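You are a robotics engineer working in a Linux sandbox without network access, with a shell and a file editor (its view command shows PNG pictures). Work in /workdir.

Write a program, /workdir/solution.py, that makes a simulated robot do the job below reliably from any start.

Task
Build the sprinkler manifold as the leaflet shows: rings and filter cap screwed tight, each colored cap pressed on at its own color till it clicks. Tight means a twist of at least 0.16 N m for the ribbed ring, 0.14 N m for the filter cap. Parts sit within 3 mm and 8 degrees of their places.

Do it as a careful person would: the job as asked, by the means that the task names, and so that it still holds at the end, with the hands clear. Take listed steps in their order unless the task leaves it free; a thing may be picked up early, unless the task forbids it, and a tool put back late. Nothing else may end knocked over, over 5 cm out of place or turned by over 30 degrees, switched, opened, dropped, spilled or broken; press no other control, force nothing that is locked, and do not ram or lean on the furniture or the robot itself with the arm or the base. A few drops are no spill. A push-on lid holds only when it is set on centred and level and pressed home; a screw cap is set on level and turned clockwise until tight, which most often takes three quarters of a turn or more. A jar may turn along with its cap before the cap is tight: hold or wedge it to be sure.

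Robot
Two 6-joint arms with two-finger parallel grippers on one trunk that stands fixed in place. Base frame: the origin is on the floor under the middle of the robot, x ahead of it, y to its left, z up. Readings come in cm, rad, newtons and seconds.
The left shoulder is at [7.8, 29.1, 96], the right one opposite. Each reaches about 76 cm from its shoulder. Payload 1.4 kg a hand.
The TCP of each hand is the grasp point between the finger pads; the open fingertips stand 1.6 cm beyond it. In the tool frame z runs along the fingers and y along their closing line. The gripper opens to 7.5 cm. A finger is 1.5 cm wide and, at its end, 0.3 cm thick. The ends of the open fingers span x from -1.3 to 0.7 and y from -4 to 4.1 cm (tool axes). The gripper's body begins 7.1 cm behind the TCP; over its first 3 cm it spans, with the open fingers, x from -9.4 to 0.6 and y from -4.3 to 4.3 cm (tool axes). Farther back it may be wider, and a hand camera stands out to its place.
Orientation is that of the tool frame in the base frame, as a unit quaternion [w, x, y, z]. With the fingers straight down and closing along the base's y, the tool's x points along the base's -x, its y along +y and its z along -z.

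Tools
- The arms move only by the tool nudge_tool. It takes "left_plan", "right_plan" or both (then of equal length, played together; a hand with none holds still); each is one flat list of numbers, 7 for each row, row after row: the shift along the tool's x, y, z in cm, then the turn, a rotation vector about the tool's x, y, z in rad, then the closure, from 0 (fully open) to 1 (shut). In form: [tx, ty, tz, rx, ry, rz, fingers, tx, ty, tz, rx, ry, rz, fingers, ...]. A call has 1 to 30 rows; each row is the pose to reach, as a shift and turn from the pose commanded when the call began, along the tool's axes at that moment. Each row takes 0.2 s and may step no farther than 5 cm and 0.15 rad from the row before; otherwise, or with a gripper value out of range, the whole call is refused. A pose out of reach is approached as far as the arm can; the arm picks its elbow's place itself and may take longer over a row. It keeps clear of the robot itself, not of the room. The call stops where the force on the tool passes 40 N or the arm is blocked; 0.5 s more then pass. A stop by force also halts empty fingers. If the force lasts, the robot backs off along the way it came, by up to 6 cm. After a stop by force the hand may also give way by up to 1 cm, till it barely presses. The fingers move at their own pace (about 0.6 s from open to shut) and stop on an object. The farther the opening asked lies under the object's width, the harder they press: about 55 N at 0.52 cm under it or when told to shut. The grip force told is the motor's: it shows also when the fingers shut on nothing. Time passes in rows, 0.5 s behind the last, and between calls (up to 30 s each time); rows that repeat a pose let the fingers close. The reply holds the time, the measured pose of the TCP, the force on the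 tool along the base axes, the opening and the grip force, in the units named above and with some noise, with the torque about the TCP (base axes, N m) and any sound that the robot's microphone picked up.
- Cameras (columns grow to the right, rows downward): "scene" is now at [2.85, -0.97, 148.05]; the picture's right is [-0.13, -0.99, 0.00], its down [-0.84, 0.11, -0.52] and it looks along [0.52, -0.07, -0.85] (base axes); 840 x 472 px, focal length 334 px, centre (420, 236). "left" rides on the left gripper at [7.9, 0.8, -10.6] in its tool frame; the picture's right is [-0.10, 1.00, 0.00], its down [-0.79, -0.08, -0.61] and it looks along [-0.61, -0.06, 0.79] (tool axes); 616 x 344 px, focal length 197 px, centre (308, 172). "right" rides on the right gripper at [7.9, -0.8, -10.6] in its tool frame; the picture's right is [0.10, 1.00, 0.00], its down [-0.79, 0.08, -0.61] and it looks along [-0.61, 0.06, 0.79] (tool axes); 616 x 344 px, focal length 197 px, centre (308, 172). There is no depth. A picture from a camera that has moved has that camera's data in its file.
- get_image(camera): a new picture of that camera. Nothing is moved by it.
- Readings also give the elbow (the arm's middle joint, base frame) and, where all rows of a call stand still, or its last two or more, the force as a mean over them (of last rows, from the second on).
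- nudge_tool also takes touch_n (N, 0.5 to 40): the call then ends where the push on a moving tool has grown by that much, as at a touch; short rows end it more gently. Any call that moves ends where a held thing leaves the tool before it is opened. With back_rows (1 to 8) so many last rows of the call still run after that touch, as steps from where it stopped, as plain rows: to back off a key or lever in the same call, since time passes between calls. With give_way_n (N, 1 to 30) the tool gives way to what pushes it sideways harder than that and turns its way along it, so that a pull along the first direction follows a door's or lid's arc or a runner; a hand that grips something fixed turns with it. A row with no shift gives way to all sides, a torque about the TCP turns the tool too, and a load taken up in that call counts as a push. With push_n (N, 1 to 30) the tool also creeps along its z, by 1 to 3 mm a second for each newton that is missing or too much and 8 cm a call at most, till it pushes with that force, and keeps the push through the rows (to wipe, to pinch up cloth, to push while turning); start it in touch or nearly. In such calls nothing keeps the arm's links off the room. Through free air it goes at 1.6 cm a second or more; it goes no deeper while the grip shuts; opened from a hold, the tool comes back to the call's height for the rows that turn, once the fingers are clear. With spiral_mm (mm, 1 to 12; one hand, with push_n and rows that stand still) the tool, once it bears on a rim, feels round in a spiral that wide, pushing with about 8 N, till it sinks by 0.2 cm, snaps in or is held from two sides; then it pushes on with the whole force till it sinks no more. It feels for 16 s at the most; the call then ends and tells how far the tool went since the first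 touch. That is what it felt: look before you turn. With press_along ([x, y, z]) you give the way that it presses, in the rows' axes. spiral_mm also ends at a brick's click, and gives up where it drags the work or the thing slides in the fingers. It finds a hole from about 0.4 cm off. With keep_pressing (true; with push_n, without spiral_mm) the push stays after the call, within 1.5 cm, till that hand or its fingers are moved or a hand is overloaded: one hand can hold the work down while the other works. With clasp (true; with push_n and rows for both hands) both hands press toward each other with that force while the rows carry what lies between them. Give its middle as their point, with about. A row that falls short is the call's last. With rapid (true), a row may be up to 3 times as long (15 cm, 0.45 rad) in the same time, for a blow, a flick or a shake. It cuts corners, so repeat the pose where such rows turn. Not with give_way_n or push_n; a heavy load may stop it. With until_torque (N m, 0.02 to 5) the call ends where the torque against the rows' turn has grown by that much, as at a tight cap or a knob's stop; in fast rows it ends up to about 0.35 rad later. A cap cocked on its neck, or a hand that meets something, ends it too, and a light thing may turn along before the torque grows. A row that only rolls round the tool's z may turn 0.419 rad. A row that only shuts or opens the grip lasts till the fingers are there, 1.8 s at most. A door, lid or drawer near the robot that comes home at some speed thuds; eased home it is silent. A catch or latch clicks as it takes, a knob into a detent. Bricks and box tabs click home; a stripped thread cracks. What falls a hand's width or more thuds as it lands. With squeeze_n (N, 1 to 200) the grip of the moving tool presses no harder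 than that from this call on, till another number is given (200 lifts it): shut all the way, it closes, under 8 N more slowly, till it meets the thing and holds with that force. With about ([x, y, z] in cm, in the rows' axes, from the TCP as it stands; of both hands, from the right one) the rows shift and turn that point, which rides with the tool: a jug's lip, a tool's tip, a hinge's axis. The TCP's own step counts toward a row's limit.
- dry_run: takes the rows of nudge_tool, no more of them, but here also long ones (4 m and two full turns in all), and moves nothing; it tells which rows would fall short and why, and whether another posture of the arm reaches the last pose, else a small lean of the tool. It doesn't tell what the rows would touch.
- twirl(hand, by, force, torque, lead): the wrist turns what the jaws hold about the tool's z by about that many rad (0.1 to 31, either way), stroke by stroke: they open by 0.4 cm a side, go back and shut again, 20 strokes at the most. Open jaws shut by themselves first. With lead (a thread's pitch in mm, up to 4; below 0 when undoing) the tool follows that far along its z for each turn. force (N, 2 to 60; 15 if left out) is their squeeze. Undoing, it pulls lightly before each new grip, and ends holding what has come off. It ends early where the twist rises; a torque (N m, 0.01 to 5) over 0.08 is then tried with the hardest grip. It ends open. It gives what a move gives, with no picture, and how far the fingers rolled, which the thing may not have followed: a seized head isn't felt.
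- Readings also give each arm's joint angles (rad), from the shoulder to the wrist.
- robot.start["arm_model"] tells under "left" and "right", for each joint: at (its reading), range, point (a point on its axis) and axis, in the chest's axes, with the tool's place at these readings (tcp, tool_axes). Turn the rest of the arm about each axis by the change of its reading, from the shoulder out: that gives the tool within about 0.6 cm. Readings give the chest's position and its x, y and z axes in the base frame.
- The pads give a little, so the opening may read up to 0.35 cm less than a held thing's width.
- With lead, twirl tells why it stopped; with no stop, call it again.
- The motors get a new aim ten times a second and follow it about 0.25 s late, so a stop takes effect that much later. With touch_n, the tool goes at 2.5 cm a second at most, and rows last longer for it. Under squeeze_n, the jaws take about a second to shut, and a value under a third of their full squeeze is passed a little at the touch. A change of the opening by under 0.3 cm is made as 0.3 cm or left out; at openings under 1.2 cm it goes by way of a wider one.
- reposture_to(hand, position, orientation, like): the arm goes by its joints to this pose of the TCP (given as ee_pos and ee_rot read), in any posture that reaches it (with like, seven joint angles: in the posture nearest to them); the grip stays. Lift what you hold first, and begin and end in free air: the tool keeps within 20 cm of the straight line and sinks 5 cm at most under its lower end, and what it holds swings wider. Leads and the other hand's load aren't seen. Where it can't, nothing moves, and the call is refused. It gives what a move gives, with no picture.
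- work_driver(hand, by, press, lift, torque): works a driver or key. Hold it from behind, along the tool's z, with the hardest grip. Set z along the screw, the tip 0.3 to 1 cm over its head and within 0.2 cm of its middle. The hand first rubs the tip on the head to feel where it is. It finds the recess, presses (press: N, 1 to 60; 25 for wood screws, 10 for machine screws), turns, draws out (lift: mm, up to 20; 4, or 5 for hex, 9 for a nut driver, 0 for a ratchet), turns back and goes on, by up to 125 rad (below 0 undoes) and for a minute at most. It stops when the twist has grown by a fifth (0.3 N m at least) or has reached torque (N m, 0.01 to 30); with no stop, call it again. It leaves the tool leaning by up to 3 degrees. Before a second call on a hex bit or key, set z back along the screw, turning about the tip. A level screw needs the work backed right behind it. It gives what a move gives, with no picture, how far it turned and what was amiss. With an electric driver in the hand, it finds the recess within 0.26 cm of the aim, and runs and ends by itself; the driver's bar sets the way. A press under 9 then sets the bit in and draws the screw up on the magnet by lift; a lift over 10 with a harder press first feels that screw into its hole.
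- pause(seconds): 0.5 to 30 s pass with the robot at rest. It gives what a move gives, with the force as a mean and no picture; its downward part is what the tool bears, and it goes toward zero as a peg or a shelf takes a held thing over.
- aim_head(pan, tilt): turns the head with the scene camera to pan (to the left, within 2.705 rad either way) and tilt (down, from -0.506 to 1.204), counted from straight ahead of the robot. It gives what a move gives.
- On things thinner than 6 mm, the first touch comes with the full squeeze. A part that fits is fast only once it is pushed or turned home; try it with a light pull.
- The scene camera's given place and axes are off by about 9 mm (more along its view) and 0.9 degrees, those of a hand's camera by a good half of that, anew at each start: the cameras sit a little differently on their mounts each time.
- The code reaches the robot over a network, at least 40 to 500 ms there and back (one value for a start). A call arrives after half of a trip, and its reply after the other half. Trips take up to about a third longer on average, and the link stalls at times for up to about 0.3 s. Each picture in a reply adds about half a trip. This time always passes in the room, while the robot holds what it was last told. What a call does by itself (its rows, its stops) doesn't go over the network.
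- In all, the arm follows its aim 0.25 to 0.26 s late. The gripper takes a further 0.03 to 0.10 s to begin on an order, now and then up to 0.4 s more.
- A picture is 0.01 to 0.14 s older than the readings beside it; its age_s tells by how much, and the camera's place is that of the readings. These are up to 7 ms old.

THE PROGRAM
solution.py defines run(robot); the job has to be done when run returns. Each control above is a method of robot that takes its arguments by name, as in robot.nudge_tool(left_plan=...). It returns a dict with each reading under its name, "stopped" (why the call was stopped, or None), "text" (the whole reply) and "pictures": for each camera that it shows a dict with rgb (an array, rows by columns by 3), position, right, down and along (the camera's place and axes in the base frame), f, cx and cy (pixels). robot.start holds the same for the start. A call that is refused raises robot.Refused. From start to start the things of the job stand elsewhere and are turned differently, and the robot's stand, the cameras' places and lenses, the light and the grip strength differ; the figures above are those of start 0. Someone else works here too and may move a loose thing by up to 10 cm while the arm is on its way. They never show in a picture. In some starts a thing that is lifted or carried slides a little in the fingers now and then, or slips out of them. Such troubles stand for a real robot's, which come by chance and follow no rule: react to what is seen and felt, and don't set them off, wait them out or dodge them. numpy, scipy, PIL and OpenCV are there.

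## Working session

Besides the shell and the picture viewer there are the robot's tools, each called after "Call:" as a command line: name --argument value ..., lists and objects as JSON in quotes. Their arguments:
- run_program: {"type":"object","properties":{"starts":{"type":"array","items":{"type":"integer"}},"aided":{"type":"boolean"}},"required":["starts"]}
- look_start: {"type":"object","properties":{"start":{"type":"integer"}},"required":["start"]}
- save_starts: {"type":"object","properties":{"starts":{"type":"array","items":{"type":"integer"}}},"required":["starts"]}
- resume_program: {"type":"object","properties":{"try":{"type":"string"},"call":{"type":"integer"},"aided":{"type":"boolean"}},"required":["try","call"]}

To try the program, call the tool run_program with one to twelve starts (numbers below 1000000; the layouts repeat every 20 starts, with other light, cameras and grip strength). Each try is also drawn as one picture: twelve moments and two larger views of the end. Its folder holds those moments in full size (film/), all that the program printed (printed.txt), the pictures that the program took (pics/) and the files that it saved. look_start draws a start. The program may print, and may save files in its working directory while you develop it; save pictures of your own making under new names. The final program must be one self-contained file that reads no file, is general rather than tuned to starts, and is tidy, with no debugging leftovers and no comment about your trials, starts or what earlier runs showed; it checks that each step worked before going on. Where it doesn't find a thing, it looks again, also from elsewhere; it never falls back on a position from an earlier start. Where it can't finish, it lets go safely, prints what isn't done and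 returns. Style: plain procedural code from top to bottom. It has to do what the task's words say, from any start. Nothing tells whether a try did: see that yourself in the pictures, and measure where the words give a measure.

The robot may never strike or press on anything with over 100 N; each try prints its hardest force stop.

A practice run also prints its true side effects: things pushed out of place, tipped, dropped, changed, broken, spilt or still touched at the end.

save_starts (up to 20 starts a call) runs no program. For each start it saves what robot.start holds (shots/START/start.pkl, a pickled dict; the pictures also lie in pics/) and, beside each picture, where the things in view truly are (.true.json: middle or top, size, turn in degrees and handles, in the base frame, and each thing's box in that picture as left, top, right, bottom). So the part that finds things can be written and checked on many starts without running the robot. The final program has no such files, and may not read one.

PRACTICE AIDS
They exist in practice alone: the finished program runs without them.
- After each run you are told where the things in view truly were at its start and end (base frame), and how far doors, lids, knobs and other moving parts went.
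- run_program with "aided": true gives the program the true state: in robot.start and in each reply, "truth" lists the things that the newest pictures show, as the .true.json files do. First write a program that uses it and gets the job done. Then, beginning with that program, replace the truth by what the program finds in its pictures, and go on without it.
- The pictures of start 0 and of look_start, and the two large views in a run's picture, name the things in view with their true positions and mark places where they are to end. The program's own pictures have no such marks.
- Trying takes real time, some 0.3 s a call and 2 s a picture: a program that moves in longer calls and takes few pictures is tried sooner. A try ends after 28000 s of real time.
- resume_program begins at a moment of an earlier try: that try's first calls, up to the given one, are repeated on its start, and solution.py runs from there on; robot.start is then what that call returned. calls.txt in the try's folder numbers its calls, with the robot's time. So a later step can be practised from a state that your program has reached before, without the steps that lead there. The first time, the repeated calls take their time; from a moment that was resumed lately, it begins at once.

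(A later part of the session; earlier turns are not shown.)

```bash
cd /workdir && cat src/50_handle.py
```

```text
# ---------------------------------------------------------------- taking a part

# How high above a part's foot the fingertips take it, its radius there, and the squeeze.
GRIPS = {"screen": (4.3, 1.25, 30), "diaphragm": (0.55, 0.59, 55), "spring": (0.55, 0.85, 45), "bonnet": (1.1, 1.53, 55),
         "filter cap": (1.0, 2.26, 45), "ring": (0.35, 2.75, 45), "coil": (1.3, 1.33, 55),
         **{name + " cap": (0.35, 0.94, 50) for name in ZONE_COLOURS}}
PAD = np.array([0, 0, 1.05])
TILTS, YAWS = np.arange(-0.2, 1.11, 0.05), np.arange(-1.5, 1.51, 0.1)


def grip_poses(arm, kind, foot):
    """All the ways to hold a part that stands at foot, by tilt and yaw."""
    tilt, yaw = grid(TILTS, YAWS).T
    poses = facing(arm, foot + np.outer(GRIPS[kind][0] + 0.55 * np.cos(tilt) + 0.69 * np.abs(np.sin(tilt)), UP), tilt, yaw)
    return poses @ pose_of(-PAD)


def merits(arm, poses, opening, tubes):
    """How good these poses are to work in; those out of reach or too close to things get minus infinity."""
    room = np.minimum(joint_room(arm, poses), joint_room(arm, raised(poses, 2)))
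    gap = np.full(len(poses), -1.0)
    if (room > 0).any():
        gap[room > 0] = clearance(poses[room > 0], hand_balls(arm, opening), tubes)
    away = unit((poses[:, :3, 3] - arm.base[:3, 3]) * [1, 1, 0])
    merit = 3 * np.minimum(room, 0.15) + np.minimum(room, 0.45) + 2 * np.minimum(gap, 0.3)
    return np.where(gap > 0, merit - 0.5 * np.arccos(-poses[:, 2, 2].clip(-1, 1)) - 0.3 * (poses[:, :3, 1] * away).sum(1) ** 2, -np.inf)


def jaw_width(kind):
    return min(2 * GRIPS[kind][1] + 1.7, FULL_OPENING)


def choose_grip(job, arm, part, goal):
    """The best grip that serves both where the part stands and at its goal, and its merit."""
    tubes, poses = obstacles(job, part), grip_poses(arm, part.kind, part.at)
    there = merits(arm, grip_poses(arm, part.kind, goal), 2 * GRIPS[part.kind][1] + 0.6, tubes)
    merit = merits(arm, poses, jaw_width(part.kind), tubes) + there.reshape(len(TILTS), -1).max(1).repeat(len(YAWS))
    return poses[merit.argmax()], merit.max()


def silhouettes(view, around):
    """The picture with all made black that is finely striped, or greyer than the wood around this point."""
    shades, box = tones(view.rgb), np.ones((5, 5))
    wood = np.median(sample(shades, project(view, rim(around, UP, 1.8, 40))[None])[0], axis=0)
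    stripes = cv2.morphologyEx(shades[..., 0], cv2.MORPH_CLOSE, box) - cv2.morphologyEx(shades[..., 0], cv2.MORPH_OPEN, box)
    odd = np.clip(np.maximum(stripes / 0.25, (wood[1] - shades[..., 1]) / 0.35) - 0.3, 0, 1)
    odd = cv2.GaussianBlur(cv2.morphologyEx(odd.astype(np.float32), cv2.MORPH_CLOSE, np.ones((3, 3))), (0, 0), 0.7)
    return SimpleNamespace(**{**vars(view), "rgb": (1 - odd[..., None]) * np.float32(WOOD)})


def part_edges(view, kind, pose, around):
    """The edges by which a part is measured: those between its colours, and of a spring the outline."""
    foot, axis = pose[:3, 3], pose[:3, 2]
    own = np.array([tube(foot, axis, HEIGHT[kind], RADIUS[kind], 0, (1, 1, 1))]) if kind == "spring" else part_tubes(kind, foot, axis)
    points, normals, steps = clear_edges(view, *outline(view, own, NO_BOXES, 1.5), np.vstack([own, around]), BOARD_BOXES, False)
    keep = np.linalg.norm(steps, axis=1) > (280 if kind == "spring" else 0)
    return points[keep], normals[keep], steps[keep]


def fit_part(job, view, kind, pose, prior, reaches):
    """Fits a part, expected with its foot and axis at pose, to the picture."""
    around, pivot = board_tubes(job), pose[:3, 3] + pose[:3, 2] * HEIGHT[kind] / 2
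    view = silhouettes(view, pose[:3, 3]) if kind == "spring" else view

    def shifted(motion):
        return pose_of(pivot + motion[:3], turn(motion[3:])) @ pose_of(-pivot) @ pose

    fit = fit_motion(view, lambda motion: part_edges(view, kind, shifted(motion), around), pivot, prior, reaches)
    fit.pose = shifted(fit.motion)
    return fit


def settle(job, arm, pose, tolerance, tries=4):
    """Moves to the pose, and aims off against what the joints' friction leaves."""
    aim = pose
    for _ in range(tries):
        stopped = move(job, arm, aim)["stopped"]
        miss = (here(arm) - pose)[:3, 3]
        if stopped or np.linalg.norm(miss * [1, 1, 0.3]) < tolerance:
            break
        aim = pose_of(-np.clip(0.5 * miss + 0.3 * (pose - aim)[:3, 3], -0.2, 0.2)) @ pose


def downward(arm):
    return (-here(arm)[2, :3]).tolist()


def lower(job, arm, depth, force=4):
    """Goes down in short steps by this much, or till the tool bears on something; tells whether it does."""
    start = aimed(arm)
    for down in np.linspace(0, depth, int(depth / 0.22) + 2)[1:]:
        if move(job, arm, raised(start, -down))["stopped"] or arm.force[2] > force:
            return True
    return False


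def held_foot(arm):
    return here(arm) @ arm.held.pose


def measure_held(job, arm, view, depth=0.1):
    """Fits the held part to the picture; it can slide and turn only in the plane of the pads."""
    tool, foot = here(arm)[:3, :3], held_foot(arm)
    sight = unit(foot[:3, 3] - view.C)
    prior = np.zeros((6, 6))
    prior[:3, :3] = np.eye(3) / 0.4 ** 2 + np.outer(sight, sight) / depth ** 2
    prior[3:, 3:] = tool @ np.diag(np.array([0.01, 0.03, 0.01]) ** -2) @ tool.T
    fit = fit_part(job, view, arm.held.kind, foot, prior, (5, 3, 2, 2))
    job.note("held", arm, view, arm.held.kind, fit)
    if fit.share > 0.4:
        arm.held.pose = inv(here(arm)) @ fit.pose
    return fit.share > 0.4


def holds(arm):
    return abs(arm.opening - 2 * GRIPS[arm.held.kind][1] + 0.1) < 0.35


def pick(job, arm, part, grip):
    """Takes the part from the table with this grip and lifts it; tells whether it is in the hand."""
    kind, grip = part.kind, pose_of(-part.at) @ grip
    arm.closure = 1 - jaw_width(kind) / FULL_OPENING
    travel(job, arm, drawn_in(arm, raised(pose_of(part.at) @ grip, 6)))
    view = look_at_board(job, arm)
    found = locate(view, board_tubes(job), kind, part.at)
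    if found is None or np.linalg.norm(found - part.at) > 2.5:
        return False
    part.at = found
    for height in (2, 0, 0, 0, None):
        fit = fit_part(job, view, kind, pose_of(part.at), spread((0.5, 0.5, 0.02), 0.002), (4, 3, 2, 2))
        job.note("table", arm, view, kind, fit)
        if fit.share < 0.22:
            return False
        part.at = fit.pose[:3, 3] * [1, 1, 0]
        miss = np.linalg.norm((here(arm) - pose_of(part.at) @ grip)[:3, 3])
        if miss < 0.17 or height is None:
            break
        settle(job, arm, raised(pose_of(part.at) @ grip, height), 0.08)
        view = look_at_board(job, arm)
    if miss > 0.45:
        return False
    arm.held = SimpleNamespace(kind=kind, pose=inv(here(arm)) @ pose_of(part.at))
    arm.held.pose[1, 3] = 0
    set_jaws(job, arm, 0, squeeze_n=GRIPS[kind][2], hold=4)
    if not holds(arm):
        let_go(job, arm, 0.8)
        return False
    job.loose = [other for other in job.loose if other is not part]
    move(job, arm, raised(here(arm), 2))
    measure_held(job, arm, hand_view(job, arm))
    return holds(arm)


def plan_rake(job, arm, part):
    """The best way to draw a far part into reach: its merit, the pose with a shut fingertip over an edge, and the pull."""
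    away, tubes = unit((part.at - arm.base[:3, 3]) * [1, 1, 0]), obstacles(job, part)
    _, top, radius, hole, _ = [piece for piece in SHAPES[part.kind] if piece[2] > 0.5][-1]
    tilt, roll = grid(np.arange(0.7, 1.16, 0.05), [-np.pi / 2, np.pi / 2]).T
    tips = np.tile(part.at + (0.6 + (-hole if hole > 1.2 else radius)) * away + top * UP, (len(tilt), 1))
    poses, plans = facing(arm, tips, tilt, 0.0, roll) @ pose_of([0, 0, -FINGER[0, 0]]), [(-np.inf, None, None)]
    for angle in (0, -0.5, 0.5):
        merit = merits(arm, poses, 0, tubes) - tilt - abs(angle) / 2
        for length in range(1, 10):
            pull = -length * spin(UP, angle) @ away
            merit = np.minimum(merit, merits(arm, pose_of(pull) @ poses, 0, tubes) - tilt)
            if merit.max() == -np.inf or room_at(job, part.at + pull, part) < RADIUS[part.kind] + 0.5:
                break
            grip = merits(arm, grip_poses(arm, part.kind, part.at + 0.75 * pull), jaw_width(part.kind), tubes).max()
            plans.append((merit.max() + np.clip(grip, -1, 1) + 0.1 * min(length, 4) - 0.01 * length, poses[merit.argmax()], pull))
    return max(plans, key=lambda plan: plan[0])


def rake(job, arm, part, pose, pull):
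    """Draws the part over the table under a fingertip; tells whether it was where expected."""
    arm.closure, pose = 1.0, pose_of(-part.at) @ pose
    travel(job, arm, drawn_in(arm, raised(pose_of(part.at) @ pose, 4), 3))
    for height in (1.5, 0.6):
        found = locate(look_at_board(job, arm), board_tubes(job), part.kind, part.at)
        job.say("rake", found, here(arm)[:3, 3])
        if found is None or np.linalg.norm(found - part.at) > 2.5:
            return False
        part.at = found
        settle(job, arm, raised(pose_of(part.at) @ pose, height), 0.15, 2)
    stroke = pose_of(np.outer(np.r_[np.zeros(8), np.linspace(0, 1, 16)], pull)) @ aimed(arm)
    send(job, arm, joints_for(arm, stroke), push_n=1, press_along=downward(arm))
    job.say("raked", here(arm)[:3, 3], stroke[0, :3, 3], arm.force)
    move(job, arm, raised(aimed(arm), 5))
    renew_aim(job, arm)
    part.at = part.at + pull
    return True


# ---------------------------------------------------------------- putting a part in its place

def carrying_poses(arm, foot):
    """The tool's poses, all around, at which the held part stands upright at foot."""
    axis = arm.held.pose[:3, 2]
    level = pose_of(arm.held.pose[:3, 3], np.array([unit(cross(Y_AXIS, axis)), unit(cross(axis, cross(Y_AXIS, axis))), axis]).T)
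    return pose_of(foot, spin(UP, np.arange(0, 2 * np.pi, 0.05))) @ inv(level)


def carrying_pose(arm, foot):
    """Of those poses, the one nearest to the present one."""
    now = held_foot(arm)
    upright = turn(cross(now[:3, 2], UP)) @ now[:3, :3]
    return pose_of(foot, upright) @ inv(arm.held.pose)


def carry(job, arm, foot, height):
    """Brings the held part to this height above foot, from the best side."""
    poses = carrying_poses(arm, foot)
    merit = merits(arm, poses, arm.opening + 0.6, obstacles(job))
    travel(job, arm, raised(poses[merit.argmax() if merit.max() > -np.inf else joint_room(arm, poses).argmax()], height))


def let_go(job, arm, gap=0.5, rise=3):
    arm.closure = 1 - min(arm.opening + 2 * gap, FULL_OPENING) / FULL_OPENING
    send(job, arm, [arm.aim, arm.aim, arm.q], hold=2)
    move(job, arm, raised(here(arm), rise))
    arm.held = None


def set_down(job, arm, spot):
    """Stands the held part on the table; tells whether it got there."""
    carry(job, arm, spot, 1.5)
    arrived = arm.opening > 0.5
    if arrived:
        measure_held(job, arm, hand_view(job, arm))
        move(job, arm, carrying_pose(arm, spot + 0.4 * UP))
        lower(job, arm, 1.5, 3)
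        job.note("down", arm)
        job.loose.append(SimpleNamespace(kind=arm.held.kind, at=held_foot(arm)[:3, 3] * [1, 1, 0]))
    let_go(job, arm)
    return arrived


def look_at_board(job, arm, learn=False):
    """Corrects the arm's place by a picture of the board; gives the picture as then placed."""
    picture = take_picture(job, arm)
    view = placed_view(arm, picture)
    if arm.held:
        view = mask_tubes(view, part_tubes(arm.held.kind, *held_foot(arm)[:3, [3, 2]].T), 7)
    sight_board(job, arm, view, learn)
    return placed_view(arm, picture)


def hover(job, arm, step, height):
    """Brings the held part over its place, with its foot at this height; tells whether it is still held."""
    carry(job, arm, step.at, step.clear - step.at[2] + 1.2)
    view = look_at_board(job, arm, learn=True)
    if not holds(arm) or (step.kind != "spring" and not measure_held(job, arm, view)):
        return False
    if step.clear > step.entry:
        settle(job, arm, carrying_pose(arm, np.r_[step.at[:2], step.clear + 0.4]), 0.1, 2)
    settle(job, arm, carrying_pose(arm, np.r_[step.at[:2], height]), 0.04, 2)
    look_at_board(job, arm)
    settle(job, arm, carrying_pose(arm, np.r_[step.at[:2], height]), 0.04)
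    return holds(arm)


def insert(job, arm, step):
    """Lowers the held part into its place, feeling round for the way when it bears early; tells whether it is in."""
    if not hover(job, arm, step, step.entry + 0.25):
        return False
    for width in (4, 6, 6):
        job.note("above", arm, at=step.at)
        if lower(job, arm, 0.85):
            send(job, arm, [arm.aim], push_n=6, spiral_mm=width, press_along=downward(arm))
        elif held_foot(arm)[2, 3] > step.at[2] + 0.8:
            move(job, arm, raised(aimed(arm), step.at[2] + 0.4 - held_foot(arm)[2, 3]), step=0.5, touch_n=14)
        if arm.force[2] < 4:
            lower(job, arm, max(held_foot(arm)[2, 3] - step.at[2], 0) + 0.7)
        view = look_at_board(job, arm)
        job.note("seen", arm, view, step.kind, at=step.at)
        if not holds(arm) or held_foot(arm)[2, 3] < min((step.at[2] + step.entry) / 2 + 0.1, step.at[2] + 0.8):
            return holds(arm)
        move(job, arm, raised(here(arm), max(step.entry - held_foot(arm)[2, 3], 0) + 0.6))
        if step.kind != "spring":
            measure_held(job, arm, look_at_board(job, arm))
        settle(job, arm, carrying_pose(arm, np.r_[step.at[:2], step.entry + 0.25]), 0.04)
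    return False


def put_in(job, arm, step):
    if not insert(job, arm, step):
        return False
    let_go(job, arm, 0.25)
    return True


# ---------------------------------------------------------------- screwing and pressing

TIGHT, SCREWING_SQUEEZE, HARDEST_PRESS = 0.33, 22, 34


def stroke_range(job, arm, kind, foot):
    """The longest run of grips, at one tilt, round a part on the board; from its anticlockwise end on."""
    poses = grip_poses(arm, kind, foot)
    good = (merits(arm, poses, 2 * GRIPS[kind][1] + 1.2, obstacles(job)) > -np.inf) & (joint_room(arm, poses) > 0.08)
    poses, good = poses.reshape(len(TILTS), len(YAWS), 4, 4)[:, ::-1], good.reshape(len(TILTS), -1)[:, ::-1]
    runs = [(k, run[row[run]]) for k, row in enumerate(good) for run in np.split(np.arange(len(row)), np.flatnonzero(~row))]
    k, run = max(runs, key=lambda r: min(len(r[1]), 21) - 20 * abs(TILTS[r[0]]) - 100 * (len(r[1]) < 6))
    spare = max(len(run) - 21, 0) // 2
    return poses[k, run[spare:len(run) - spare]]


def turned(pose, centre, angles):
    """The pose, turned about the upright line through centre."""
    return pose_of(centre, spin(UP, angles)) @ pose_of(-centre) @ pose


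def screw_on(job, arm, step):
    """Sets the held part on its thread and turns it clockwise, in strokes, until it is tight; tells whether it is."""
    if not hover(job, arm, step, step.entry + 0.5):
        return False
    lower(job, arm, 2)
    job.note("landed", arm, look_at_board(job, arm), step.kind, at=step.at)
    first = turned(aimed(arm), held_foot(arm)[:3, 3], np.linspace(0, -0.6, 13))
    count = max(np.argmin(np.r_[merits(arm, first, arm.opening, obstacles(job)) > -np.inf, False]), 2)
    play(job, arm, joints_for(arm, first[:count]))
    job.note("started", arm, at=step.at)
    arm.held, total, width = None, 0.05 * count, 2 * GRIPS[step.kind][1] + 1.0
    set_jaws(job, arm, width, hold=3)
    poses = stroke_range(job, arm, step.kind, np.r_[step.at[:2], step.entry])
    at, twist = len(poses) // 2, 0
    travel(job, arm, raised(poses[at], 0.5))
    look_at_board(job, arm)
    while total < 25 and twist < TIGHT:
        stroke = raised(poses, -min(THREAD_LEAD * total / (2 * np.pi), step.entry - step.at[2]))
        play(job, arm, np.vstack([arm.aim, joints_for(arm, stroke[at::-1])]))
        set_jaws(job, arm, 0, squeeze_n=SCREWING_SQUEEZE, hold=4)
        before = arm.moment[2]
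        play(job, arm, joints_for(arm, raised(stroke, -np.linspace(0.03, 0.12, len(stroke)))), until_torque=TIGHT)
        at, twist = np.abs(motion_between(stroke, aimed(arm))[:, 5]).argmin(), arm.moment[2]
        total += 0.1 * at + 0.05
        if at < len(stroke) - 2:
            send(job, arm, joints_for(arm, turned(aimed(arm), step.at, np.array([-0.035, -0.07]))))
            twist = max(twist, arm.moment[2])
        job.say("stroke", round(total, 1), at, len(stroke), round(before, 2), round(twist, 2), arm.opening, arm.force.round())
        set_jaws(job, arm, width, hold=3)
    move(job, arm, raised(aimed(arm), 3))
    return twist >= TIGHT


def clicked(job):
    return any(sound.startswith(("snap", "click")) for sound in job.sounds)


def press(job, arm, hardest):
    """Bears down harder and harder until there is a click."""
    for _ in range(16):
        if clicked(job) or arm.force[2] > hardest or move(job, arm, raised(aimed(arm), -0.15))["stopped"]:
            break
        job.say("press", here(arm)[:3, 3], arm.force.round(), job.sounds)
    move(job, arm, here(arm))


def press_on(job, arm, step):
    """Sets the held cap on its stem and presses it home, at last with shut fingertips; tells whether it clicked."""
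    job.sounds = []
    if not insert(job, arm, step):
        return False
    press(job, arm, 22)
    let_go(job, arm)
    if not clicked(job):
        set_jaws(job, arm, 0, hold=4)
        over = pose_of(step.at + (HEIGHT[step.kind] + 0.7) * UP, here(arm)[:3, :3]) @ pose_of([0, 0, -FINGER[0, 0]])
        look_at_board(job, arm)
        settle(job, arm, over, 0.08)
        press(job, arm, HARDEST_PRESS)
        move(job, arm, raised(here(arm), 3))
    return clicked(job)
```

```bash
cd /workdir && cat src/60_main.py; cat exp/full.py
```

```text
# ---------------------------------------------------------------- getting to know the place

def begin(robot):
    head = make_view(robot.start["pictures"]["scene"])
    given = pose_of(head.C, head.R)
    find_board(head)
    board = given @ inv(pose_of(head.C, head.R))
    room = inv(pose_of(board[:3, 3], spin(UP, turn_of(board[:3, :3])[2])))
    arms = {name: make_arm(name, robot.start, room) for name in SIDES}
    job = SimpleNamespace(robot=robot, arms=arms, head=pose_of(head.C, head.R), built=[], loose=[], walls=[], misses=[], sounds=[])
    job.room, job.note, job.say, job.event = room, *[lambda *a, **k: None] * 3
    return job


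def head_view(job):
    for arm in job.arms.values():
        park(job, arm)
    view = make_view(job.robot.get_image(camera="scene")["pictures"]["scene"])
    view.C, view.R = job.head[:3, 3], job.head[:3, :3]
    fit_camera(view, board_tubes(job), np.zeros(3), spread(1.0, 0.01), (3, 2, 2))
    return view


def learn_arm(job, arm):
    """Looks at the board from several sides to learn how the arm and its camera truly stand."""
    target, mounts = np.array([0, 4.0 * SIDES[arm.name], 3]), []
    for back, height, tilt, yaw, opening in ((14, 22, 0.3, 0, 7.5), (16, 19, 0.5, 0.45, 5), (16, 19, 0.5, -0.45, 3),
                                             (3, 16, 0.15, 0, 6), (24, 15, 0.65, 0, 4), (0, 17, 0.6, 0.1, 2)):
        pose = facing(arm, target * [1, 1, 0] + height * UP, tilt, yaw)
        pose[:3, 3] -= back * unit(-pose[:3, 0] * [1, 1, 0])
        arm.closure = 1 - opening / FULL_OPENING
        travel(job, arm, drawn_in(arm, drawn_in(arm, pose)))
        picture = take_picture(job, arm)
        mounts.append(fit_mount(arm, picture))
        best = sorted(mounts, key=lambda m: -m[1].count)[:4]
        arm.mount = moved(arm.given_mount, np.median([motion_between(arm.given_mount, m[0]) for m in best], axis=0))
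        sight_board(job, arm, placed_view(arm, picture))
    job.say("learned", arm.name, len(arm.sightings), np.degrees(arm.errors[6:12]).round(1), [m[1].count for m in mounts])


def take_over(job, arm):
    """Clears the way for this arm, and lets it learn its errors if it is new to the work."""
    for other in job.arms.values():
        if other is not arm:
            park(job, other)
    if len(arm.sightings) < 3:
        learn_arm(job, arm)


def is_bare(bare, places):
    cells = np.rint((places[..., :2] - [TABLE_X[0], TABLE_Y[0]]) / CELL).astype(int)
    return bare[cells[..., 0].clip(0, len(TABLE_X) - 1), cells[..., 1].clip(0, len(TABLE_Y) - 1)]


def take_stock(job, view):
    """Brings the list of loose parts up to date by this view; gives the bare cells of the table."""
    tubes = board_tubes(job)
    bare = survey_table(table_mask(view, tubes))[2]
    found = [match for match in detect(view, tubes) if -23 < match.at[0] < 34 and abs(match.at[1]) < 64]
    job.loose = found + [part for part in job.loose if not is_bare(bare, part.at + rim(0, UP, 0.8 * RADIUS[part.kind])).mean() > 0.6
                         and all(np.linalg.norm(part.at - match.at) > 2 for match in found)]
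    job.say("stock", [(p.kind, *p.at[:2].round().astype(int).tolist()) for p in job.loose])
    return bare


def survey(job):
    view = head_view(job)
    job.bare = take_stock(job, view)
    return view


def leaflet_wall(job):
    """The leaflet as a row of leaning posts, on the line behind the board at which the bare table ends."""
    x, y, slope = grid(np.arange(12, 34, 0.5), np.arange(-20, 21), np.arange(-0.3, 0.31, 0.04)).T[:, :, None]
    along = np.arange(-21, 22, 1.5)
    lines = np.stack([x + slope * along, y + along], -1)
    scores = is_bare(job.bare, lines - [1.2, 0]).mean(1) - is_bare(job.bare, lines).mean(1)
    return [tube((x + 1, y, 0), unit(UP + 0.5 * X_AXIS), 30, 1.2, 0, WHITE) for x, y in lines[scores.argmax()]]


def zone_names(view):
    """The colours of the labels in front of the valves."""
    labels = [grid([-9.3, -8.1], y + np.arange(-2.7, 2.8, 0.3), [PLATE_TOP]) for y in VALVE_Y]
    seen = tones(np.median(sample(view.rgb, project(view, labels)), axis=1))
    return min(permutations(ZONE_COLOURS), key=lambda names: np.linalg.norm(seen - tones(np.array([ZONE_COLOURS[n] for n in names]))))


def leaflet_steps(zones):
    """Each part with how it is fitted, the place of its foot, the height at which it goes in, and that which clears all."""
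    def step(kind, fit, x, y, seat, entry, clear=None):
        return SimpleNamespace(kind=kind, fit=fit, at=np.array([x, y, seat]), entry=entry, clear=clear or entry)

    steps = [step("screen", put_in, CUP_X, FILTER_Y, 2.3, 6.14)]
    steps += [step("diaphragm", put_in, CUP_X, y, CUP_FLOOR, CUP_TOP) for y in VALVE_Y]
    steps += [step("spring", put_in, CUP_X, y, CUP_FLOOR + 0.3, CUP_FLOOR + 1.6) for y in VALVE_Y]
    steps += [step("bonnet", put_in, CUP_X, y, CUP_TOP - 0.46, CUP_TOP, CUP_FLOOR + 1.9) for y in VALVE_Y]
    steps += [step("filter cap", screw_on, CUP_X, FILTER_Y, 5.3, 6.0, 8.0)]
    steps += [step("ring", screw_on, CUP_X, y, 5.45, 6.1, 8.2) for y in VALVE_Y]
    steps += [step("coil", put_in, STEM_X, y, STEM_FOOT, STEM_TOP) for y in VALVE_Y]
    steps += [step(name + " cap", press_on, STEM_X, y, 7.85, STEM_TOP) for name, y in zip(zones, VALVE_Y)]
    return steps


# ---------------------------------------------------------------- fetching a part

def misses_at(job, part):
    return sum(np.linalg.norm(part.at - miss) < 2 for miss in job.misses)


def candidates(job, kind):
    """The loose parts of this kind, but for those that close looks have not borne out."""
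    return [part for part in job.loose if part.kind == kind and misses_at(job, part) < 4]


def search(job, kind):
    """Looks for a part with the head, and then with the hands from place to place over the table."""
    survey(job)
    for x, y in ((-8, -30), (8, -32), (8, -10), (-12, -8), (8, 10), (-12, 12), (8, 32), (-8, 32), (-5, 50), (-5, -50)):
        if candidates(job, kind):
            break
        arm = min(job.arms.values(), key=lambda arm: distance_from(arm, np.array([x, y, 0])))
        take_over(job, arm)
        arm.closure = 0.0
        travel(job, arm, drawn_in(arm, facing(arm, [x - 6, y, 18], 0.1)))
        take_stock(job, look_at_board(job, arm))
    return candidates(job, kind)


def free_spots(job, giver, taker, spare):
    """Bare places on the table, those nearest to both arms and farthest from other things first."""
    spots = grid(TABLE_X[::6], TABLE_Y[::6], [0])
    room = np.minimum(cv2.distanceTransform(np.uint8(job.bare), cv2.DIST_L2, 5)[::6, ::6].ravel() * CELL, room_at(job, spots, spare))
    cost = np.maximum(distance_from(giver, spots) - 55, 0) / 2 + np.abs(distance_from(taker, spots) - 42) / 2 - 3 * np.minimum(room, 6)
    return [spots[k] for k in np.argsort(cost)[:40:4] if room[k] > 2.8]


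def grip_merit(job, arm, part):
    return merits(arm, grip_poses(arm, part.kind, part.at), jaw_width(part.kind), obstacles(job, part)).max()


def ease_at(job, arm, step):
    return merits(arm, grip_poses(arm, step.kind, step.at), 2 * GRIPS[step.kind][1] + 0.6, obstacles(job)).max()


def recover(job, arm):
    """After a failed move: stands what the hand still holds on the table, and looks where all things are now."""
    job.say("recover", arm.opening, arm.held and holds(arm))
    if arm.held and arm.opening > 0.5:
        move(job, arm, raised(here(arm), 1))
        set_down(job, arm, free_spots(job, arm, arm, None)[0])
    arm.held = None
    survey(job)


def take(job, arm, part, grip):
    take_over(job, arm)
    job.say("take", part.kind, arm.name, part.at, round(np.arccos(-grip[2, 2]), 2))
    if pick(job, arm, part, grip):
        return True
    job.misses.append(part.at)
    recover(job, arm)
    return False


def rake_nearer(job, parts):
    """Rakes one of these parts nearer; tells whether there was a way to."""
    plans = [(*plan_rake(job, arm, part), arm, part) for part in parts for arm in job.arms.values()
             if 62 < distance_from(arm, part.at) < 82]
    merit, pose, pull, arm, part = max(plans, key=lambda plan: plan[0], default=[-np.inf] * 5)
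    if merit > -np.inf:
        job.say("plan rake", merit, arm.name, part.at, pull, np.arccos(-pose[2, 2]))
        take_over(job, arm)
        if not rake(job, arm, part, pose, pull):
            job.misses.append(part.at)
        survey(job)
    return merit > -np.inf


def bring_nearer(job, parts, taker):
    """Moves one of these parts to where the taker can grip it well."""
    merit, arm, part = max(((grip_merit(job, arm, part), arm, part) for part in parts for arm in job.arms.values()),
                           key=lambda option: option[0])
    if merit < 0.75 + 0.2 * misses_at(job, part) and min(distance_from(a, part.at) for a in job.arms.values()) > 62 and rake_nearer(job, parts):
        return
    options = [(*choose_grip(job, arm, part, spot), spot) for spot in free_spots(job, arm, taker, part)[:4]]
    grip, merit, spot = max(options, key=lambda option: option[1], default=(None, -np.inf, None))
    job.say("stage", part.kind, spot, merit)
    if merit == -np.inf:
        job.misses.append(part.at)
    elif take(job, arm, part, grip) and not set_down(job, arm, spot):
        recover(job, arm)


def fetch(job, step):
    """Gets a part for this step into a hand, in a grip that suits its place; gives that arm, or None."""
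    ease = {name: ease_at(job, arm, step) for name, arm in job.arms.items()}
    taker, moves = job.arms[max(ease, key=ease.get)], 0
    for _ in range(10):
        parts = candidates(job, step.kind) or search(job, step.kind)
        if not parts:
            break
        options = [(*choose_grip(job, arm, part, step.at), arm, part) for part in parts for arm in job.arms.values()
                   if ease[arm.name] > ease[taker.name] - 0.2]
        grip, merit, arm, part = max(options, key=lambda option: option[1])
        if merit < 2 * ease[taker.name] - (0.3 if step.kind == "spring" else 0.5) - 0.3 * moves:
            bring_nearer(job, parts, taker)
            moves += 1
        elif take(job, arm, part, grip):
            return arm
    return None


def clear_behind(job, steps):
    """Brings forward the parts to which the growing manifold would bar the way."""
    for k, step in {step.kind: (k, step) for k, step in enumerate(steps)}.values():
        later = SimpleNamespace(**{**vars(job), "built": steps[:k]})
        for part in candidates(job, step.kind):
            now, then = (max(grip_merit(state, arm, part) for arm in job.arms.values()) for state in (job, later))
            if then < min(now - 0.15, 0.9):
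                bring_nearer(job, [part], max(job.arms.values(), key=lambda arm: ease_at(job, arm, step)))


# ---------------------------------------------------------------- the job

def in_place(job, arm, step):
    """Tells whether a new picture shows the part in its place, and enters it as built."""
    view = look_at_board(job, arm)
    fit = fit_part(job, view, step.kind, pose_of(step.at), spread((0.2, 0.2, 0.03), 0.002), (3, 2, 2))
    job.note("placed", arm, view, step.kind, fit)
    job.built.append(SimpleNamespace(kind=step.kind, at=fit.pose[:3, 3] if step.kind == "diaphragm" else step.at))
    return True


def do_step(job, step):
    for part in job.built:
        if step.kind == "spring" and part.kind == "diaphragm" and np.linalg.norm(part.at - step.at) < 1:
            step.at[:2] = part.at[:2]
    for _ in range(4):
        arm = fetch(job, step)
        if arm is None:
            break
        if step.fit(job, arm, step) and in_place(job, arm, step):
            return True
        recover(job, arm)
    return False


def run(robot):
    job = begin(robot)
    steps = leaflet_steps(zone_names(survey(job)))
    job.walls = leaflet_wall(job)
    clear_behind(job, steps)
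    while steps and do_step(job, steps[0]):
        steps.pop(0)
    for arm in job.arms.values():
        park(job, arm)
    print("Not done: " + ", ".join(step.kind for step in steps) if steps else "The manifold is built.")
import sys; sys.path.insert(0,'/workdir/dev')
from devrun import Dev
CK=None
def run(robot):
    dev=Dev(robot,globals()); job=dev.start(CK)
    try:
        if not CK:
            job.steps = leaflet_steps(zone_names(survey(job)))
            job.walls = leaflet_wall(job); dev.say([s.kind for s in job.steps[-3:]],np.round(job.walls[0][:2]),np.round(job.walls[-1][:2]))
            clear_behind(job, job.steps)
        steps=job.steps
        while steps:
            dev.check(20-len(steps))
            if not do_step(job, steps[0]): break
            steps.pop(0)
        v=head_view(job); dev.say('end',len(steps))
        print("Not done: " + ", ".join(step.kind for step in steps) if steps else "The manifold is built.")
    finally: dev.end()
```

```bash
cd /workdir && cat src/20_vision.py src/25_parts.py
```

```text
# ---------------------------------------------------------------- pictures and the model

def make_view(picture):
    """A picture with its camera: C is its place, the columns of R are right, down and along."""
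    u, _, v = np.linalg.svd(np.array([picture["right"], picture["down"], picture["along"]]).T)
    rgb = np.asarray(picture["rgb"], np.float32)
    return SimpleNamespace(rgb=rgb, f=picture["f"], centre=np.array([picture["cx"], picture["cy"]]),
                           C=np.array(picture["position"], float), R=u @ v,
                           hidden=np.zeros(rgb.shape[:2], np.uint8))


def project(view, points):
    local = (np.asarray(points) - view.C) @ view.R
    return local[..., :2] / np.maximum(local[..., 2:], 0.5) * view.f + view.centre


def rays(view, pixels):
    return unit(np.c_[(pixels - view.centre) / view.f, np.ones(len(pixels))] @ view.R.T)


def in_sight(view, pixels, margin=4):
    height, width = view.hidden.shape
    inside = ((pixels > margin) & (pixels < [width - margin, height - margin])).all(-1)
    at = np.where(inside[..., None], pixels, 0).astype(int)
    return inside & (view.hidden[at[..., 1], at[..., 0]] == 0)


def cast(origin, directions, tubes, boxes):
    """Distance (1000 where only the table is met) and expected colour along rays."""
    axis, length, outer, inner = tubes[:, 3:6], tubes[:, 6], tubes[:, 7], tubes[:, 8]
    w = origin - tubes[:, :3]
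    wa, da = (w * axis).sum(1), directions @ axis.T
    a, b, c = 1 - da * da + 1e-12, directions @ w.T - wa * da, (w * w).sum(1) - wa * wa
    with np.errstate(invalid="ignore", divide="ignore"):
        walls = [(-b - np.sqrt(b * b - a * (c - outer ** 2))) / a, (-b + np.sqrt(b * b - a * (c - inner ** 2))) / a]
        hits = [np.where((t > 0) & (np.abs(wa + t * da - length / 2) < length / 2), t, 1e3) for t in walls]
        t = (np.where(wa > length, length, 0) - wa) / da
        radial = c + 2 * b * t + a * t * t
        hits.append(np.where((t > 0) & (radial < outer ** 2) & (radial >= inner ** 2), t, 1e3))
    hits = np.hstack(hits)
    n, first = np.arange(len(directions)), hits.argmin(1)
    t = hits[n, first]
    face, k = np.divmod(first, len(tubes))
    upward = np.clip((w[k, 2] + t * directions[:, 2] - (wa[k] + t * da[n, k]) * axis[k, 2]) / outer[k], -1, 1)
    light = np.choose(face, [0.68 + 0.32 * upward, 0.4, 0.68 + 0.32 * np.abs(axis[k, 2])])
    rgb = np.where(t[:, None] < 1e3, tubes[k, 9:] * light[:, None], WOOD)
    for box in boxes:
        with np.errstate(divide="ignore"):
            low, high = (box[:3] - origin) / directions, (box[3:6] - origin) / directions
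        near = np.minimum(low, high)
        entry = near.max(1)
        hit = (entry > 0) & (entry < np.maximum(low, high).min(1)) & (entry < t)
        t[hit] = entry[hit]
        rgb[hit] = box[6:] * np.where(near[hit].argmax(1) == 2, 1, 0.55)[:, None]
    return t, rgb


def outline(view, tubes, boxes, gap):
    """Points, about gap pixels apart, and tangents on all rims, contours and box edges."""
    scale = view.f / gap / np.linalg.norm(tubes[:, :3] + tubes[:, 3:6] * tubes[:, 6:7] / 2 - view.C, axis=1)
    sizes = tubes[:, [7, 7, 8, 8, 6, 6]] * [6.3, 6.3, 6.3, 6.3, 1, 1]
    counts = np.minimum(np.ceil(sizes * scale[:, None] - 0.2), 90).astype(int).ravel()
    which = np.repeat(np.arange(len(counts)), counts)
    share = ((np.arange(len(which)) - (np.cumsum(counts) - counts)[which] + 0.5) / counts[which])[:, None]
    t, edge = tubes[which // 6], (which % 6)[:, None]
    axis, w = t[:, 3:6], view.C - t[:, :3]
    w = w - (w * axis).sum(1, keepdims=True) * axis
    distance = np.linalg.norm(w, axis=1, keepdims=True)
    e1, e2 = w / distance, cross(axis, w / distance)
    radius = np.where(edge // 2 == 1, t[:, 8:9], t[:, 7:8])
    angle = np.where(edge >= 4, np.arccos(np.minimum(radius / distance, 1)) * (9 - 2 * edge), 2 * np.pi * share)
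    points = [t[:, :3] + axis * t[:, 6:7] * np.where(edge >= 4, share, edge % 2)
              + radius * (e1 * np.cos(angle) + e2 * np.sin(angle))]
    tangents = [np.where(edge >= 4, axis, e2 * np.cos(angle) - e1 * np.sin(angle))]
    for box in boxes:
        size = box[3:6] - box[:3]
        scale = view.f / gap / np.linalg.norm(box[:3] + size / 2 - view.C)
        for along, side, level in grid([0, 1], [0, 1], [1, 0] if size[2] > 0.2 else [1]):
            count = int(min(size[along] * scale, 50)) + 1
            shares = np.tile([side, side, float(level)], (count, 1))
            shares[:, along] = (np.arange(count) + 0.5) / count
            points.append(box[:3] + shares * size)
            tangents.append(np.tile(np.eye(3)[along], (count, 1)))
    return np.vstack(points), np.vstack(tangents)


def normals_of(view, points, tangents):
    return unit(project(view, points + 0.01 * tangents) - project(view, points) + 1e-12)[:, ::-1] * [1, -1]


def clear_edges(view, points, tangents, tubes, boxes, shading=True):
    """Those of the points that should show as plain edges (also by mere shading?), with normal and colour step."""
    keep = in_sight(view, project(view, points)) & ((points - view.C) @ view.R[:, 2] > 2)
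    points, tangents = points[keep], tangents[keep]
    keep = cast(view.C, unit(points - view.C), tubes, boxes)[0] > np.linalg.norm(points - view.C, axis=1) - 0.08
    points, normals = points[keep], normals_of(view, points[keep], tangents[keep])
    pixels = project(view, points)
    a, b, c, d = (cast(view.C, rays(view, pixels + k * normals), tubes, boxes)[1] for k in (-1.6, -0.3, 0.3, 1.6))
    size = np.linalg.norm(c - b, axis=1)
    keep = (size > 14) & (np.linalg.norm(a - b, axis=1) + np.linalg.norm(d - c, axis=1) < 0.5 * size)
    keep &= shading | (np.linalg.norm(unit(c) - unit(b), axis=1) > 0.001)
    return points[keep], normals[keep], (c - b)[keep]


def match_edges(view, points, normals, steps, reach):
    """The pixel of the best fitting edge along each normal, and its weight."""
    pixels = project(view, points)
    if len(points) == 0:
        return pixels, np.zeros(0)
    offsets = np.arange(-reach - 1, reach + 1.01, 0.5)
    profile = 0
    for k in (-1.2, 0, 1.2):
        at = ((pixels + k * normals[:, ::-1] * [1, -1] - 0.5)[:, None] + offsets[:, None] * normals[:, None])
        profile = profile + cv2.remap(view.rgb, at.astype(np.float32), None, cv2.INTER_CUBIC,
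                                      borderMode=cv2.BORDER_REPLICATE) / 3
    change = profile[:, 2:] - profile[:, :-2]
    slope = (change * unit(steps)[:, None]).sum(2)
    slope *= np.clip(slope / (np.linalg.norm(change, axis=2) + 1e-6), 0, 1) ** 2
    share = slope[:, 1:-1] / np.linalg.norm(steps, axis=1)[:, None]
    peak = (slope[:, 1:-1] >= slope[:, 2:]) & (slope[:, 1:-1] > slope[:, :-2])
    score = peak * np.minimum(share, 0.6 + 0.1 * share) * np.exp(-0.5 * (offsets[2:-2] / reach) ** 2)
    n, k = np.arange(len(points)), score.argmax(1) + 1
    a, b, c = slope[n, k - 1], slope[n, k], slope[n, k + 1]
    offset = offsets[k + 1] + 0.25 * np.clip((a - c) / np.minimum(a - 2 * b + c, -1e-6), -1, 1)
    weight = np.where((score.max(1) > 0.08) & (b > 3), np.clip(b / 20, 0.2, 1), 0)
    return pixels + offset[:, None] * normals, weight


def fit_motion(view, find_edges, pivot, prior, reaches):
    """Shifts and turns (about pivot) a model until its edges lie on those of the picture.

    find_edges(move) gives the edges of the model as moved; prior is the information matrix of
    shift and turn. Returns the motion, its information, and how many edges and what share fit.
    """
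    motion, information, errors, weight = np.zeros(6), np.zeros((6, 6)), np.zeros(0), np.zeros(0)
    for reach in reaches:
        points, normals, steps = find_edges(motion)
        found, weight = match_edges(view, points, normals, steps, reach)
        levers = (points - pivot - motion[:3]) @ turn(motion[3:])
        for _ in range(5):
            arms = levers @ turn(motion[3:]).T
            points = pivot + motion[:3] + arms
            errors = ((project(view, points) - found) * normals).sum(1)
            local = (points - view.C) @ view.R
            slope = np.c_[normals, -(normals * local[:, :2]).sum(1) / local[:, 2]] * view.f / local[:, 2:] @ view.R.T
            jacobian = np.c_[slope, cross(arms, slope)]
            trust = weight / (1 + (errors / (0.3 * reach)) ** 2) ** 2 / (0.4 * reach) ** 2
            information = jacobian.T @ (jacobian * trust[:, None])
            motion = motion - np.linalg.solve(information + prior, jacobian.T @ (trust * errors) + prior @ motion)
    count = int(((np.abs(errors) < 0.9) & (weight > 0)).sum())
    return SimpleNamespace(motion=motion, information=information, count=count, share=count / max(len(errors), 1))


def spread(shift, angle):
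    """The information matrix of a motion that is known to within these sizes."""
    return np.diag(np.r_[np.broadcast_to(shift, 3), np.broadcast_to(angle, 3)] ** -2.0)


def carried(view, motion, pivot):
    """The view that sees the unmoved model as this view sees the moved one."""
    back = turn(motion[3:]).T
    return SimpleNamespace(**{**vars(view), "C": pivot + back @ (view.C - pivot - motion[:3]), "R": back @ view.R})


def fit_camera(view, tubes, pivot, prior, reaches):
    """Sets the view's camera to where the board fits the picture."""
    def find_edges(motion):
        other = carried(view, motion, pivot)
        points, normals, steps = clear_edges(other, *outline(other, tubes, BOARD_BOXES, 4), tubes, BOARD_BOXES)
        return pivot + motion[:3] + (points - pivot) @ turn(motion[3:]).T, normals, steps

    fit = fit_motion(view, find_edges, pivot, prior, reaches)
    vars(view).update(vars(carried(view, fit.motion, pivot)))
    return fit


def tones(rgb):
    """Brightness and two colour differences, in which the light's strength is a mere offset."""
    return np.log(rgb + 25.0) @ np.array([[0.3, 1.4, -1.2], [0.5, 0, 2.4], [0.2, -1.4, -1.2]], np.float32)


def coarse_fit(view, motions, blur):
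    """Of these motions of the board, takes the one at which its colours best match the picture."""
    spots = grid(np.arange(-13, 13, 1.3), np.arange(-21, 21.1, 1.3), [2.0])
    spots = spots[in_sight(view, project(view, spots))]
    directions = unit(spots - view.C)
    distance, rgb = cast(view.C, directions, BOARD_TUBES, BOARD_BOXES)
    points = view.C + directions * np.minimum(distance, -view.C[2] / directions[:, 2])[:, None]
    expected, picture = tones(rgb), cv2.GaussianBlur(tones(view.rgb), (0, 0), blur)
    expected = expected - expected.mean(0)
    scores = []
    for chunk in np.array_split(motions, len(motions) // 400 + 1):
        pixels = project(view, points @ Rotation.from_rotvec(chunk[:, 3:]).as_matrix().transpose(0, 2, 1) + chunk[:, None, :3])
        seen = cv2.remap(picture, (pixels - 0.5).astype(np.float32), None, cv2.INTER_NEAREST, borderMode=cv2.BORDER_REPLICATE)
        seen = (seen - seen.mean(1, keepdims=True)) * in_sight(view, pixels, 0)[..., None]
        scores.append((seen * expected).sum((1, 2)) / np.sqrt((seen ** 2).sum((1, 2)) * (expected ** 2).sum() + 1e-6))
    best = np.concatenate(scores).argmax()
    vars(view).update(vars(carried(view, motions[best], np.zeros(3))))


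def find_board(view):
    """Looks for the board all over the table; leaves the head's view in the board's frame."""
    view.C = view.C - [55, -10, 74]
    for size, angle, blur in ((2.0, 0.12, 3.0), (0.5, 0.03, 1.2)):
        counts = (10, 17, 5) if size > 1 else (4, 4, 4)
        x, y, yaw = grid(*(np.arange(-n, n + 1) for n in counts)).T
        coarse_fit(view, np.c_[x * size, y * size, 0 * x, 0 * x, 0 * x, yaw * angle], blur)
    return fit_camera(view, BOARD_TUBES, np.zeros(3), spread(2.0, (0.015, 0.015, 0.05)), (4, 3, 2, 2))


# ---------------------------------------------------------------- finding the loose parts

TABLE_X, TABLE_Y, CELL = np.arange(-38, 42, 0.25), np.arange(-70, 80, 0.25), 0.25
RADIUS = {kind: max(t[2] for t in shape) for kind, shape in SHAPES.items()}
HEIGHT = {kind: shape[-1][1] for kind, shape in SHAPES.items()}


def sample(image, pixels):
    return cv2.remap(image, (pixels - 0.5).astype(np.float32), None, cv2.INTER_LINEAR, borderMode=cv2.BORDER_REPLICATE)


def mask_hulls(view, clouds, width):
    hidden = np.zeros_like(view.hidden)
    for corners in clouds:
        corners = np.linspace(corners, corners[::-1], 12).reshape(-1, 3)
        corners = corners[(corners - view.C) @ view.R[:, 2] > 1]
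        if len(corners):
            cv2.fillConvexPoly(hidden, cv2.convexHull(project(view, corners).astype(np.int32)), 1)
    return SimpleNamespace(**{**vars(view), "hidden": view.hidden | cv2.dilate(hidden, np.ones((width, width)))})


def mask_tubes(view, tubes, width=3):
    return mask_hulls(view, [np.vstack([rim(t[:3], t[3:6], t[7]), rim(t[:3] + t[3:6] * t[6], t[3:6], t[7])]) for t in tubes], width)


def table_mask(view, tubes):
    """The view with the plate and these tubes masked out as well."""
    return mask_tubes(mask_hulls(view, [grid(*BOARD_BOXES[0, :6].reshape(2, 3).T)], 3), tubes, 5)


def rim(centre, axis, radius, count=12):
    e1 = unit(cross(axis, np.array([0.6, 0.7, 0.1])))
    angles = np.arange(count)[:, None] * 2 * np.pi / count
    return centre + radius * (e1 * np.cos(angles) + cross(axis, e1) * np.sin(angles))


def wood_like(rgb, wood):
    light, warmth, green = np.moveaxis(tones(rgb) - tones(wood), -1, 0)
    return (light > -0.7) & (np.abs(warmth + np.clip(light, -0.25, 0.1)) < 0.3) & (np.abs(green) < 0.22)


def contrast(rgb, blur):
    """How a picture, scaled to the usual colour of the wood, differs from the wood."""
    blurred = cv2.GaussianBlur(rgb.astype(np.float32), (0, 0), blur)
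    return (tones(blurred + 30) - tones(np.float32(WOOD) + 30)) * np.float32([0.7, 1, 1])


def survey_table(view):
    """The table from above: the places that differ from the wood around, its colour, and the bare cells."""
    cells = grid(TABLE_X, TABLE_Y, [0.7]).reshape(len(TABLE_X), -1, 3)
    pixels = project(view, cells)
    seen = in_sight(view, pixels) & ((cells - view.C) @ view.R[:, 2] > 3)
    seen &= np.linalg.norm(cells - view.C, axis=-1) < 3.8 * view.C[2]
    top = sample(view.rgb, pixels)
    warm = seen & (top[..., 0] > top[..., 1]) & (top[..., 1] > 1.18 * top[..., 2]) & (top[..., 1] > 90)
    wood = np.median(top[warm], axis=0) if warm.any() else np.float32(WOOD)
    bare = seen & wood_like(top, wood)
    around = cv2.GaussianBlur(np.dstack([top, seen + top[..., 0] * 0]) * bare[..., None], (0, 0), 12)
    on_table = seen & (around[..., 3] > 0.45 * cv2.GaussianBlur(np.float32(seen), (0, 0), 12))
    scaled = np.where(seen[..., None], top * WOOD * around[..., 3:] / (around[..., :3] + 0.01), WOOD)
    odd = cv2.GaussianBlur(np.linalg.norm(contrast(scaled, 1.5), axis=-1) * seen, (0, 0), 2)
    peaks = (odd == cv2.dilate(odd, np.ones((11, 11)))) & (odd > 0.1) & on_table
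    return cells[peaks] * [1, 1, 0], wood, bare


def match_kinds(view, spot, wood, kinds):
    """For each kind: where near the spot it fits the picture best, what that explains, and how well."""
    sight = unit(spot + 1.2 * UP - view.C)
    across = unit(cross(sight, UP))
    steps = np.arange(-32, 33) * 0.22
    window = spot + 1.2 * UP + steps[:, None, None] * cross(across, sight) + steps[:, None] * across
    pixels = project(view, window)
    shown, rgb = in_sight(view, pixels, 1), sample(view.rgb, pixels)
    woody = shown & wood_like(rgb, wood)
    woody[:10] = woody[-10:] = woody[:, :10] = woody[:, -10:] = False
    if woody.sum() < 250:
        return []
    wood = np.median(rgb[woody], axis=0)
    woody = shown & wood_like(rgb, wood)
    seen = contrast(np.where(shown[..., None], rgb, wood) * WOOD / wood, 1.0) * shown[..., None]
    blur = np.hypot(1.0, 0.6 / np.linalg.norm(pixels[32, 33] - pixels[32, 32]))
    directions, found = unit(window[12:-12, 12:-12].reshape(-1, 3) - view.C), []
    for kind in kinds:
        distance, expected = cast(view.C, directions, part_tubes(kind, spot), NO_BOXES)
        expected = contrast(expected.reshape(41, 41, 3), blur)
        energy = (expected ** 2).sum(-1)
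        in_view = cv2.matchTemplate(np.float32(shown), energy, cv2.TM_CCORR) + 1e-3
        agreement = cv2.matchTemplate(seen, expected, cv2.TM_CCORR)
        strength = np.clip(agreement / in_view, 0.7, 1.4)
        near, wider = (cv2.dilate(np.uint8(distance < 1e3).reshape(41, 41), np.ones((k, k))) > 0 for k in (5, 9))
        covers_spot = near[32:7:-1, 32:7:-1]
        gain = np.where(covers_spot & (in_view > 0.45 * energy.sum()), 2 * strength * agreement - strength ** 2 * in_view, -1)
        i, j = np.unravel_index(gain.argmax(), gain.shape)
        there = np.s_[i:i + 41, j:j + 41]
        ray = window[i + 20, j + 20] - view.C
        found.append(SimpleNamespace(
            kind=kind, at=(view.C + ray * (1.2 - view.C[2]) / ray[2]) * [1, 1, 0], gain=gain[i, j],
            share=gain[i, j] / ((seen[there][near] ** 2).sum() + 0.5), strength=agreement[i, j] / in_view[i, j],
            alone=woody[there][wider & ~near].sum() / (shown[there][wider & ~near].sum() + 1), whole=in_view[i, j] / energy.sum()))
    return found


def detect(view, tubes, near=np.zeros(3), within=1e3):
    """The loose parts that this view shows on the table; the plainest are masked out first."""
    view, found = table_mask(view, tubes), []
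    for least in (0.75, 0.45):
        spots, wood, _ = survey_table(view)
        matches = [match for spot in spots if np.linalg.norm(spot - near) < within
                   for match in match_kinds(view, spot, wood, SHAPES)
                   if match.share > least and match.alone > 0.5 and 0.5 < match.strength < 2]
        for match in sorted(matches, key=lambda m: -m.gain * m.share):
            apart = all(np.linalg.norm(match.at - other.at) > RADIUS[match.kind] + RADIUS[other.kind] - 0.4 for other in found)
            if apart and in_sight(view, project(view, match.at + UP * HEIGHT[match.kind] * 0.8), 0):
                found.append(match)
                view = mask_tubes(view, part_tubes(match.kind, match.at))
    return sorted(found, key=lambda m: -m.share * m.whole)


def locate(view, tubes, kind, near):
    """Where a part of this kind, last seen near this place, stands in the view; None if it is not there."""
    view = table_mask(view, tubes)
    spots, wood, _ = survey_table(view)
    spots = [near] + [spot for spot in spots if np.linalg.norm(spot - near) < 3.5]
    matches = [match for spot in spots for match in match_kinds(view, spot, wood, [kind])
               if match.share > 0.3 and 0.4 < match.strength < 3]
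    return max(matches, key=lambda match: match.share).at if matches else None
```

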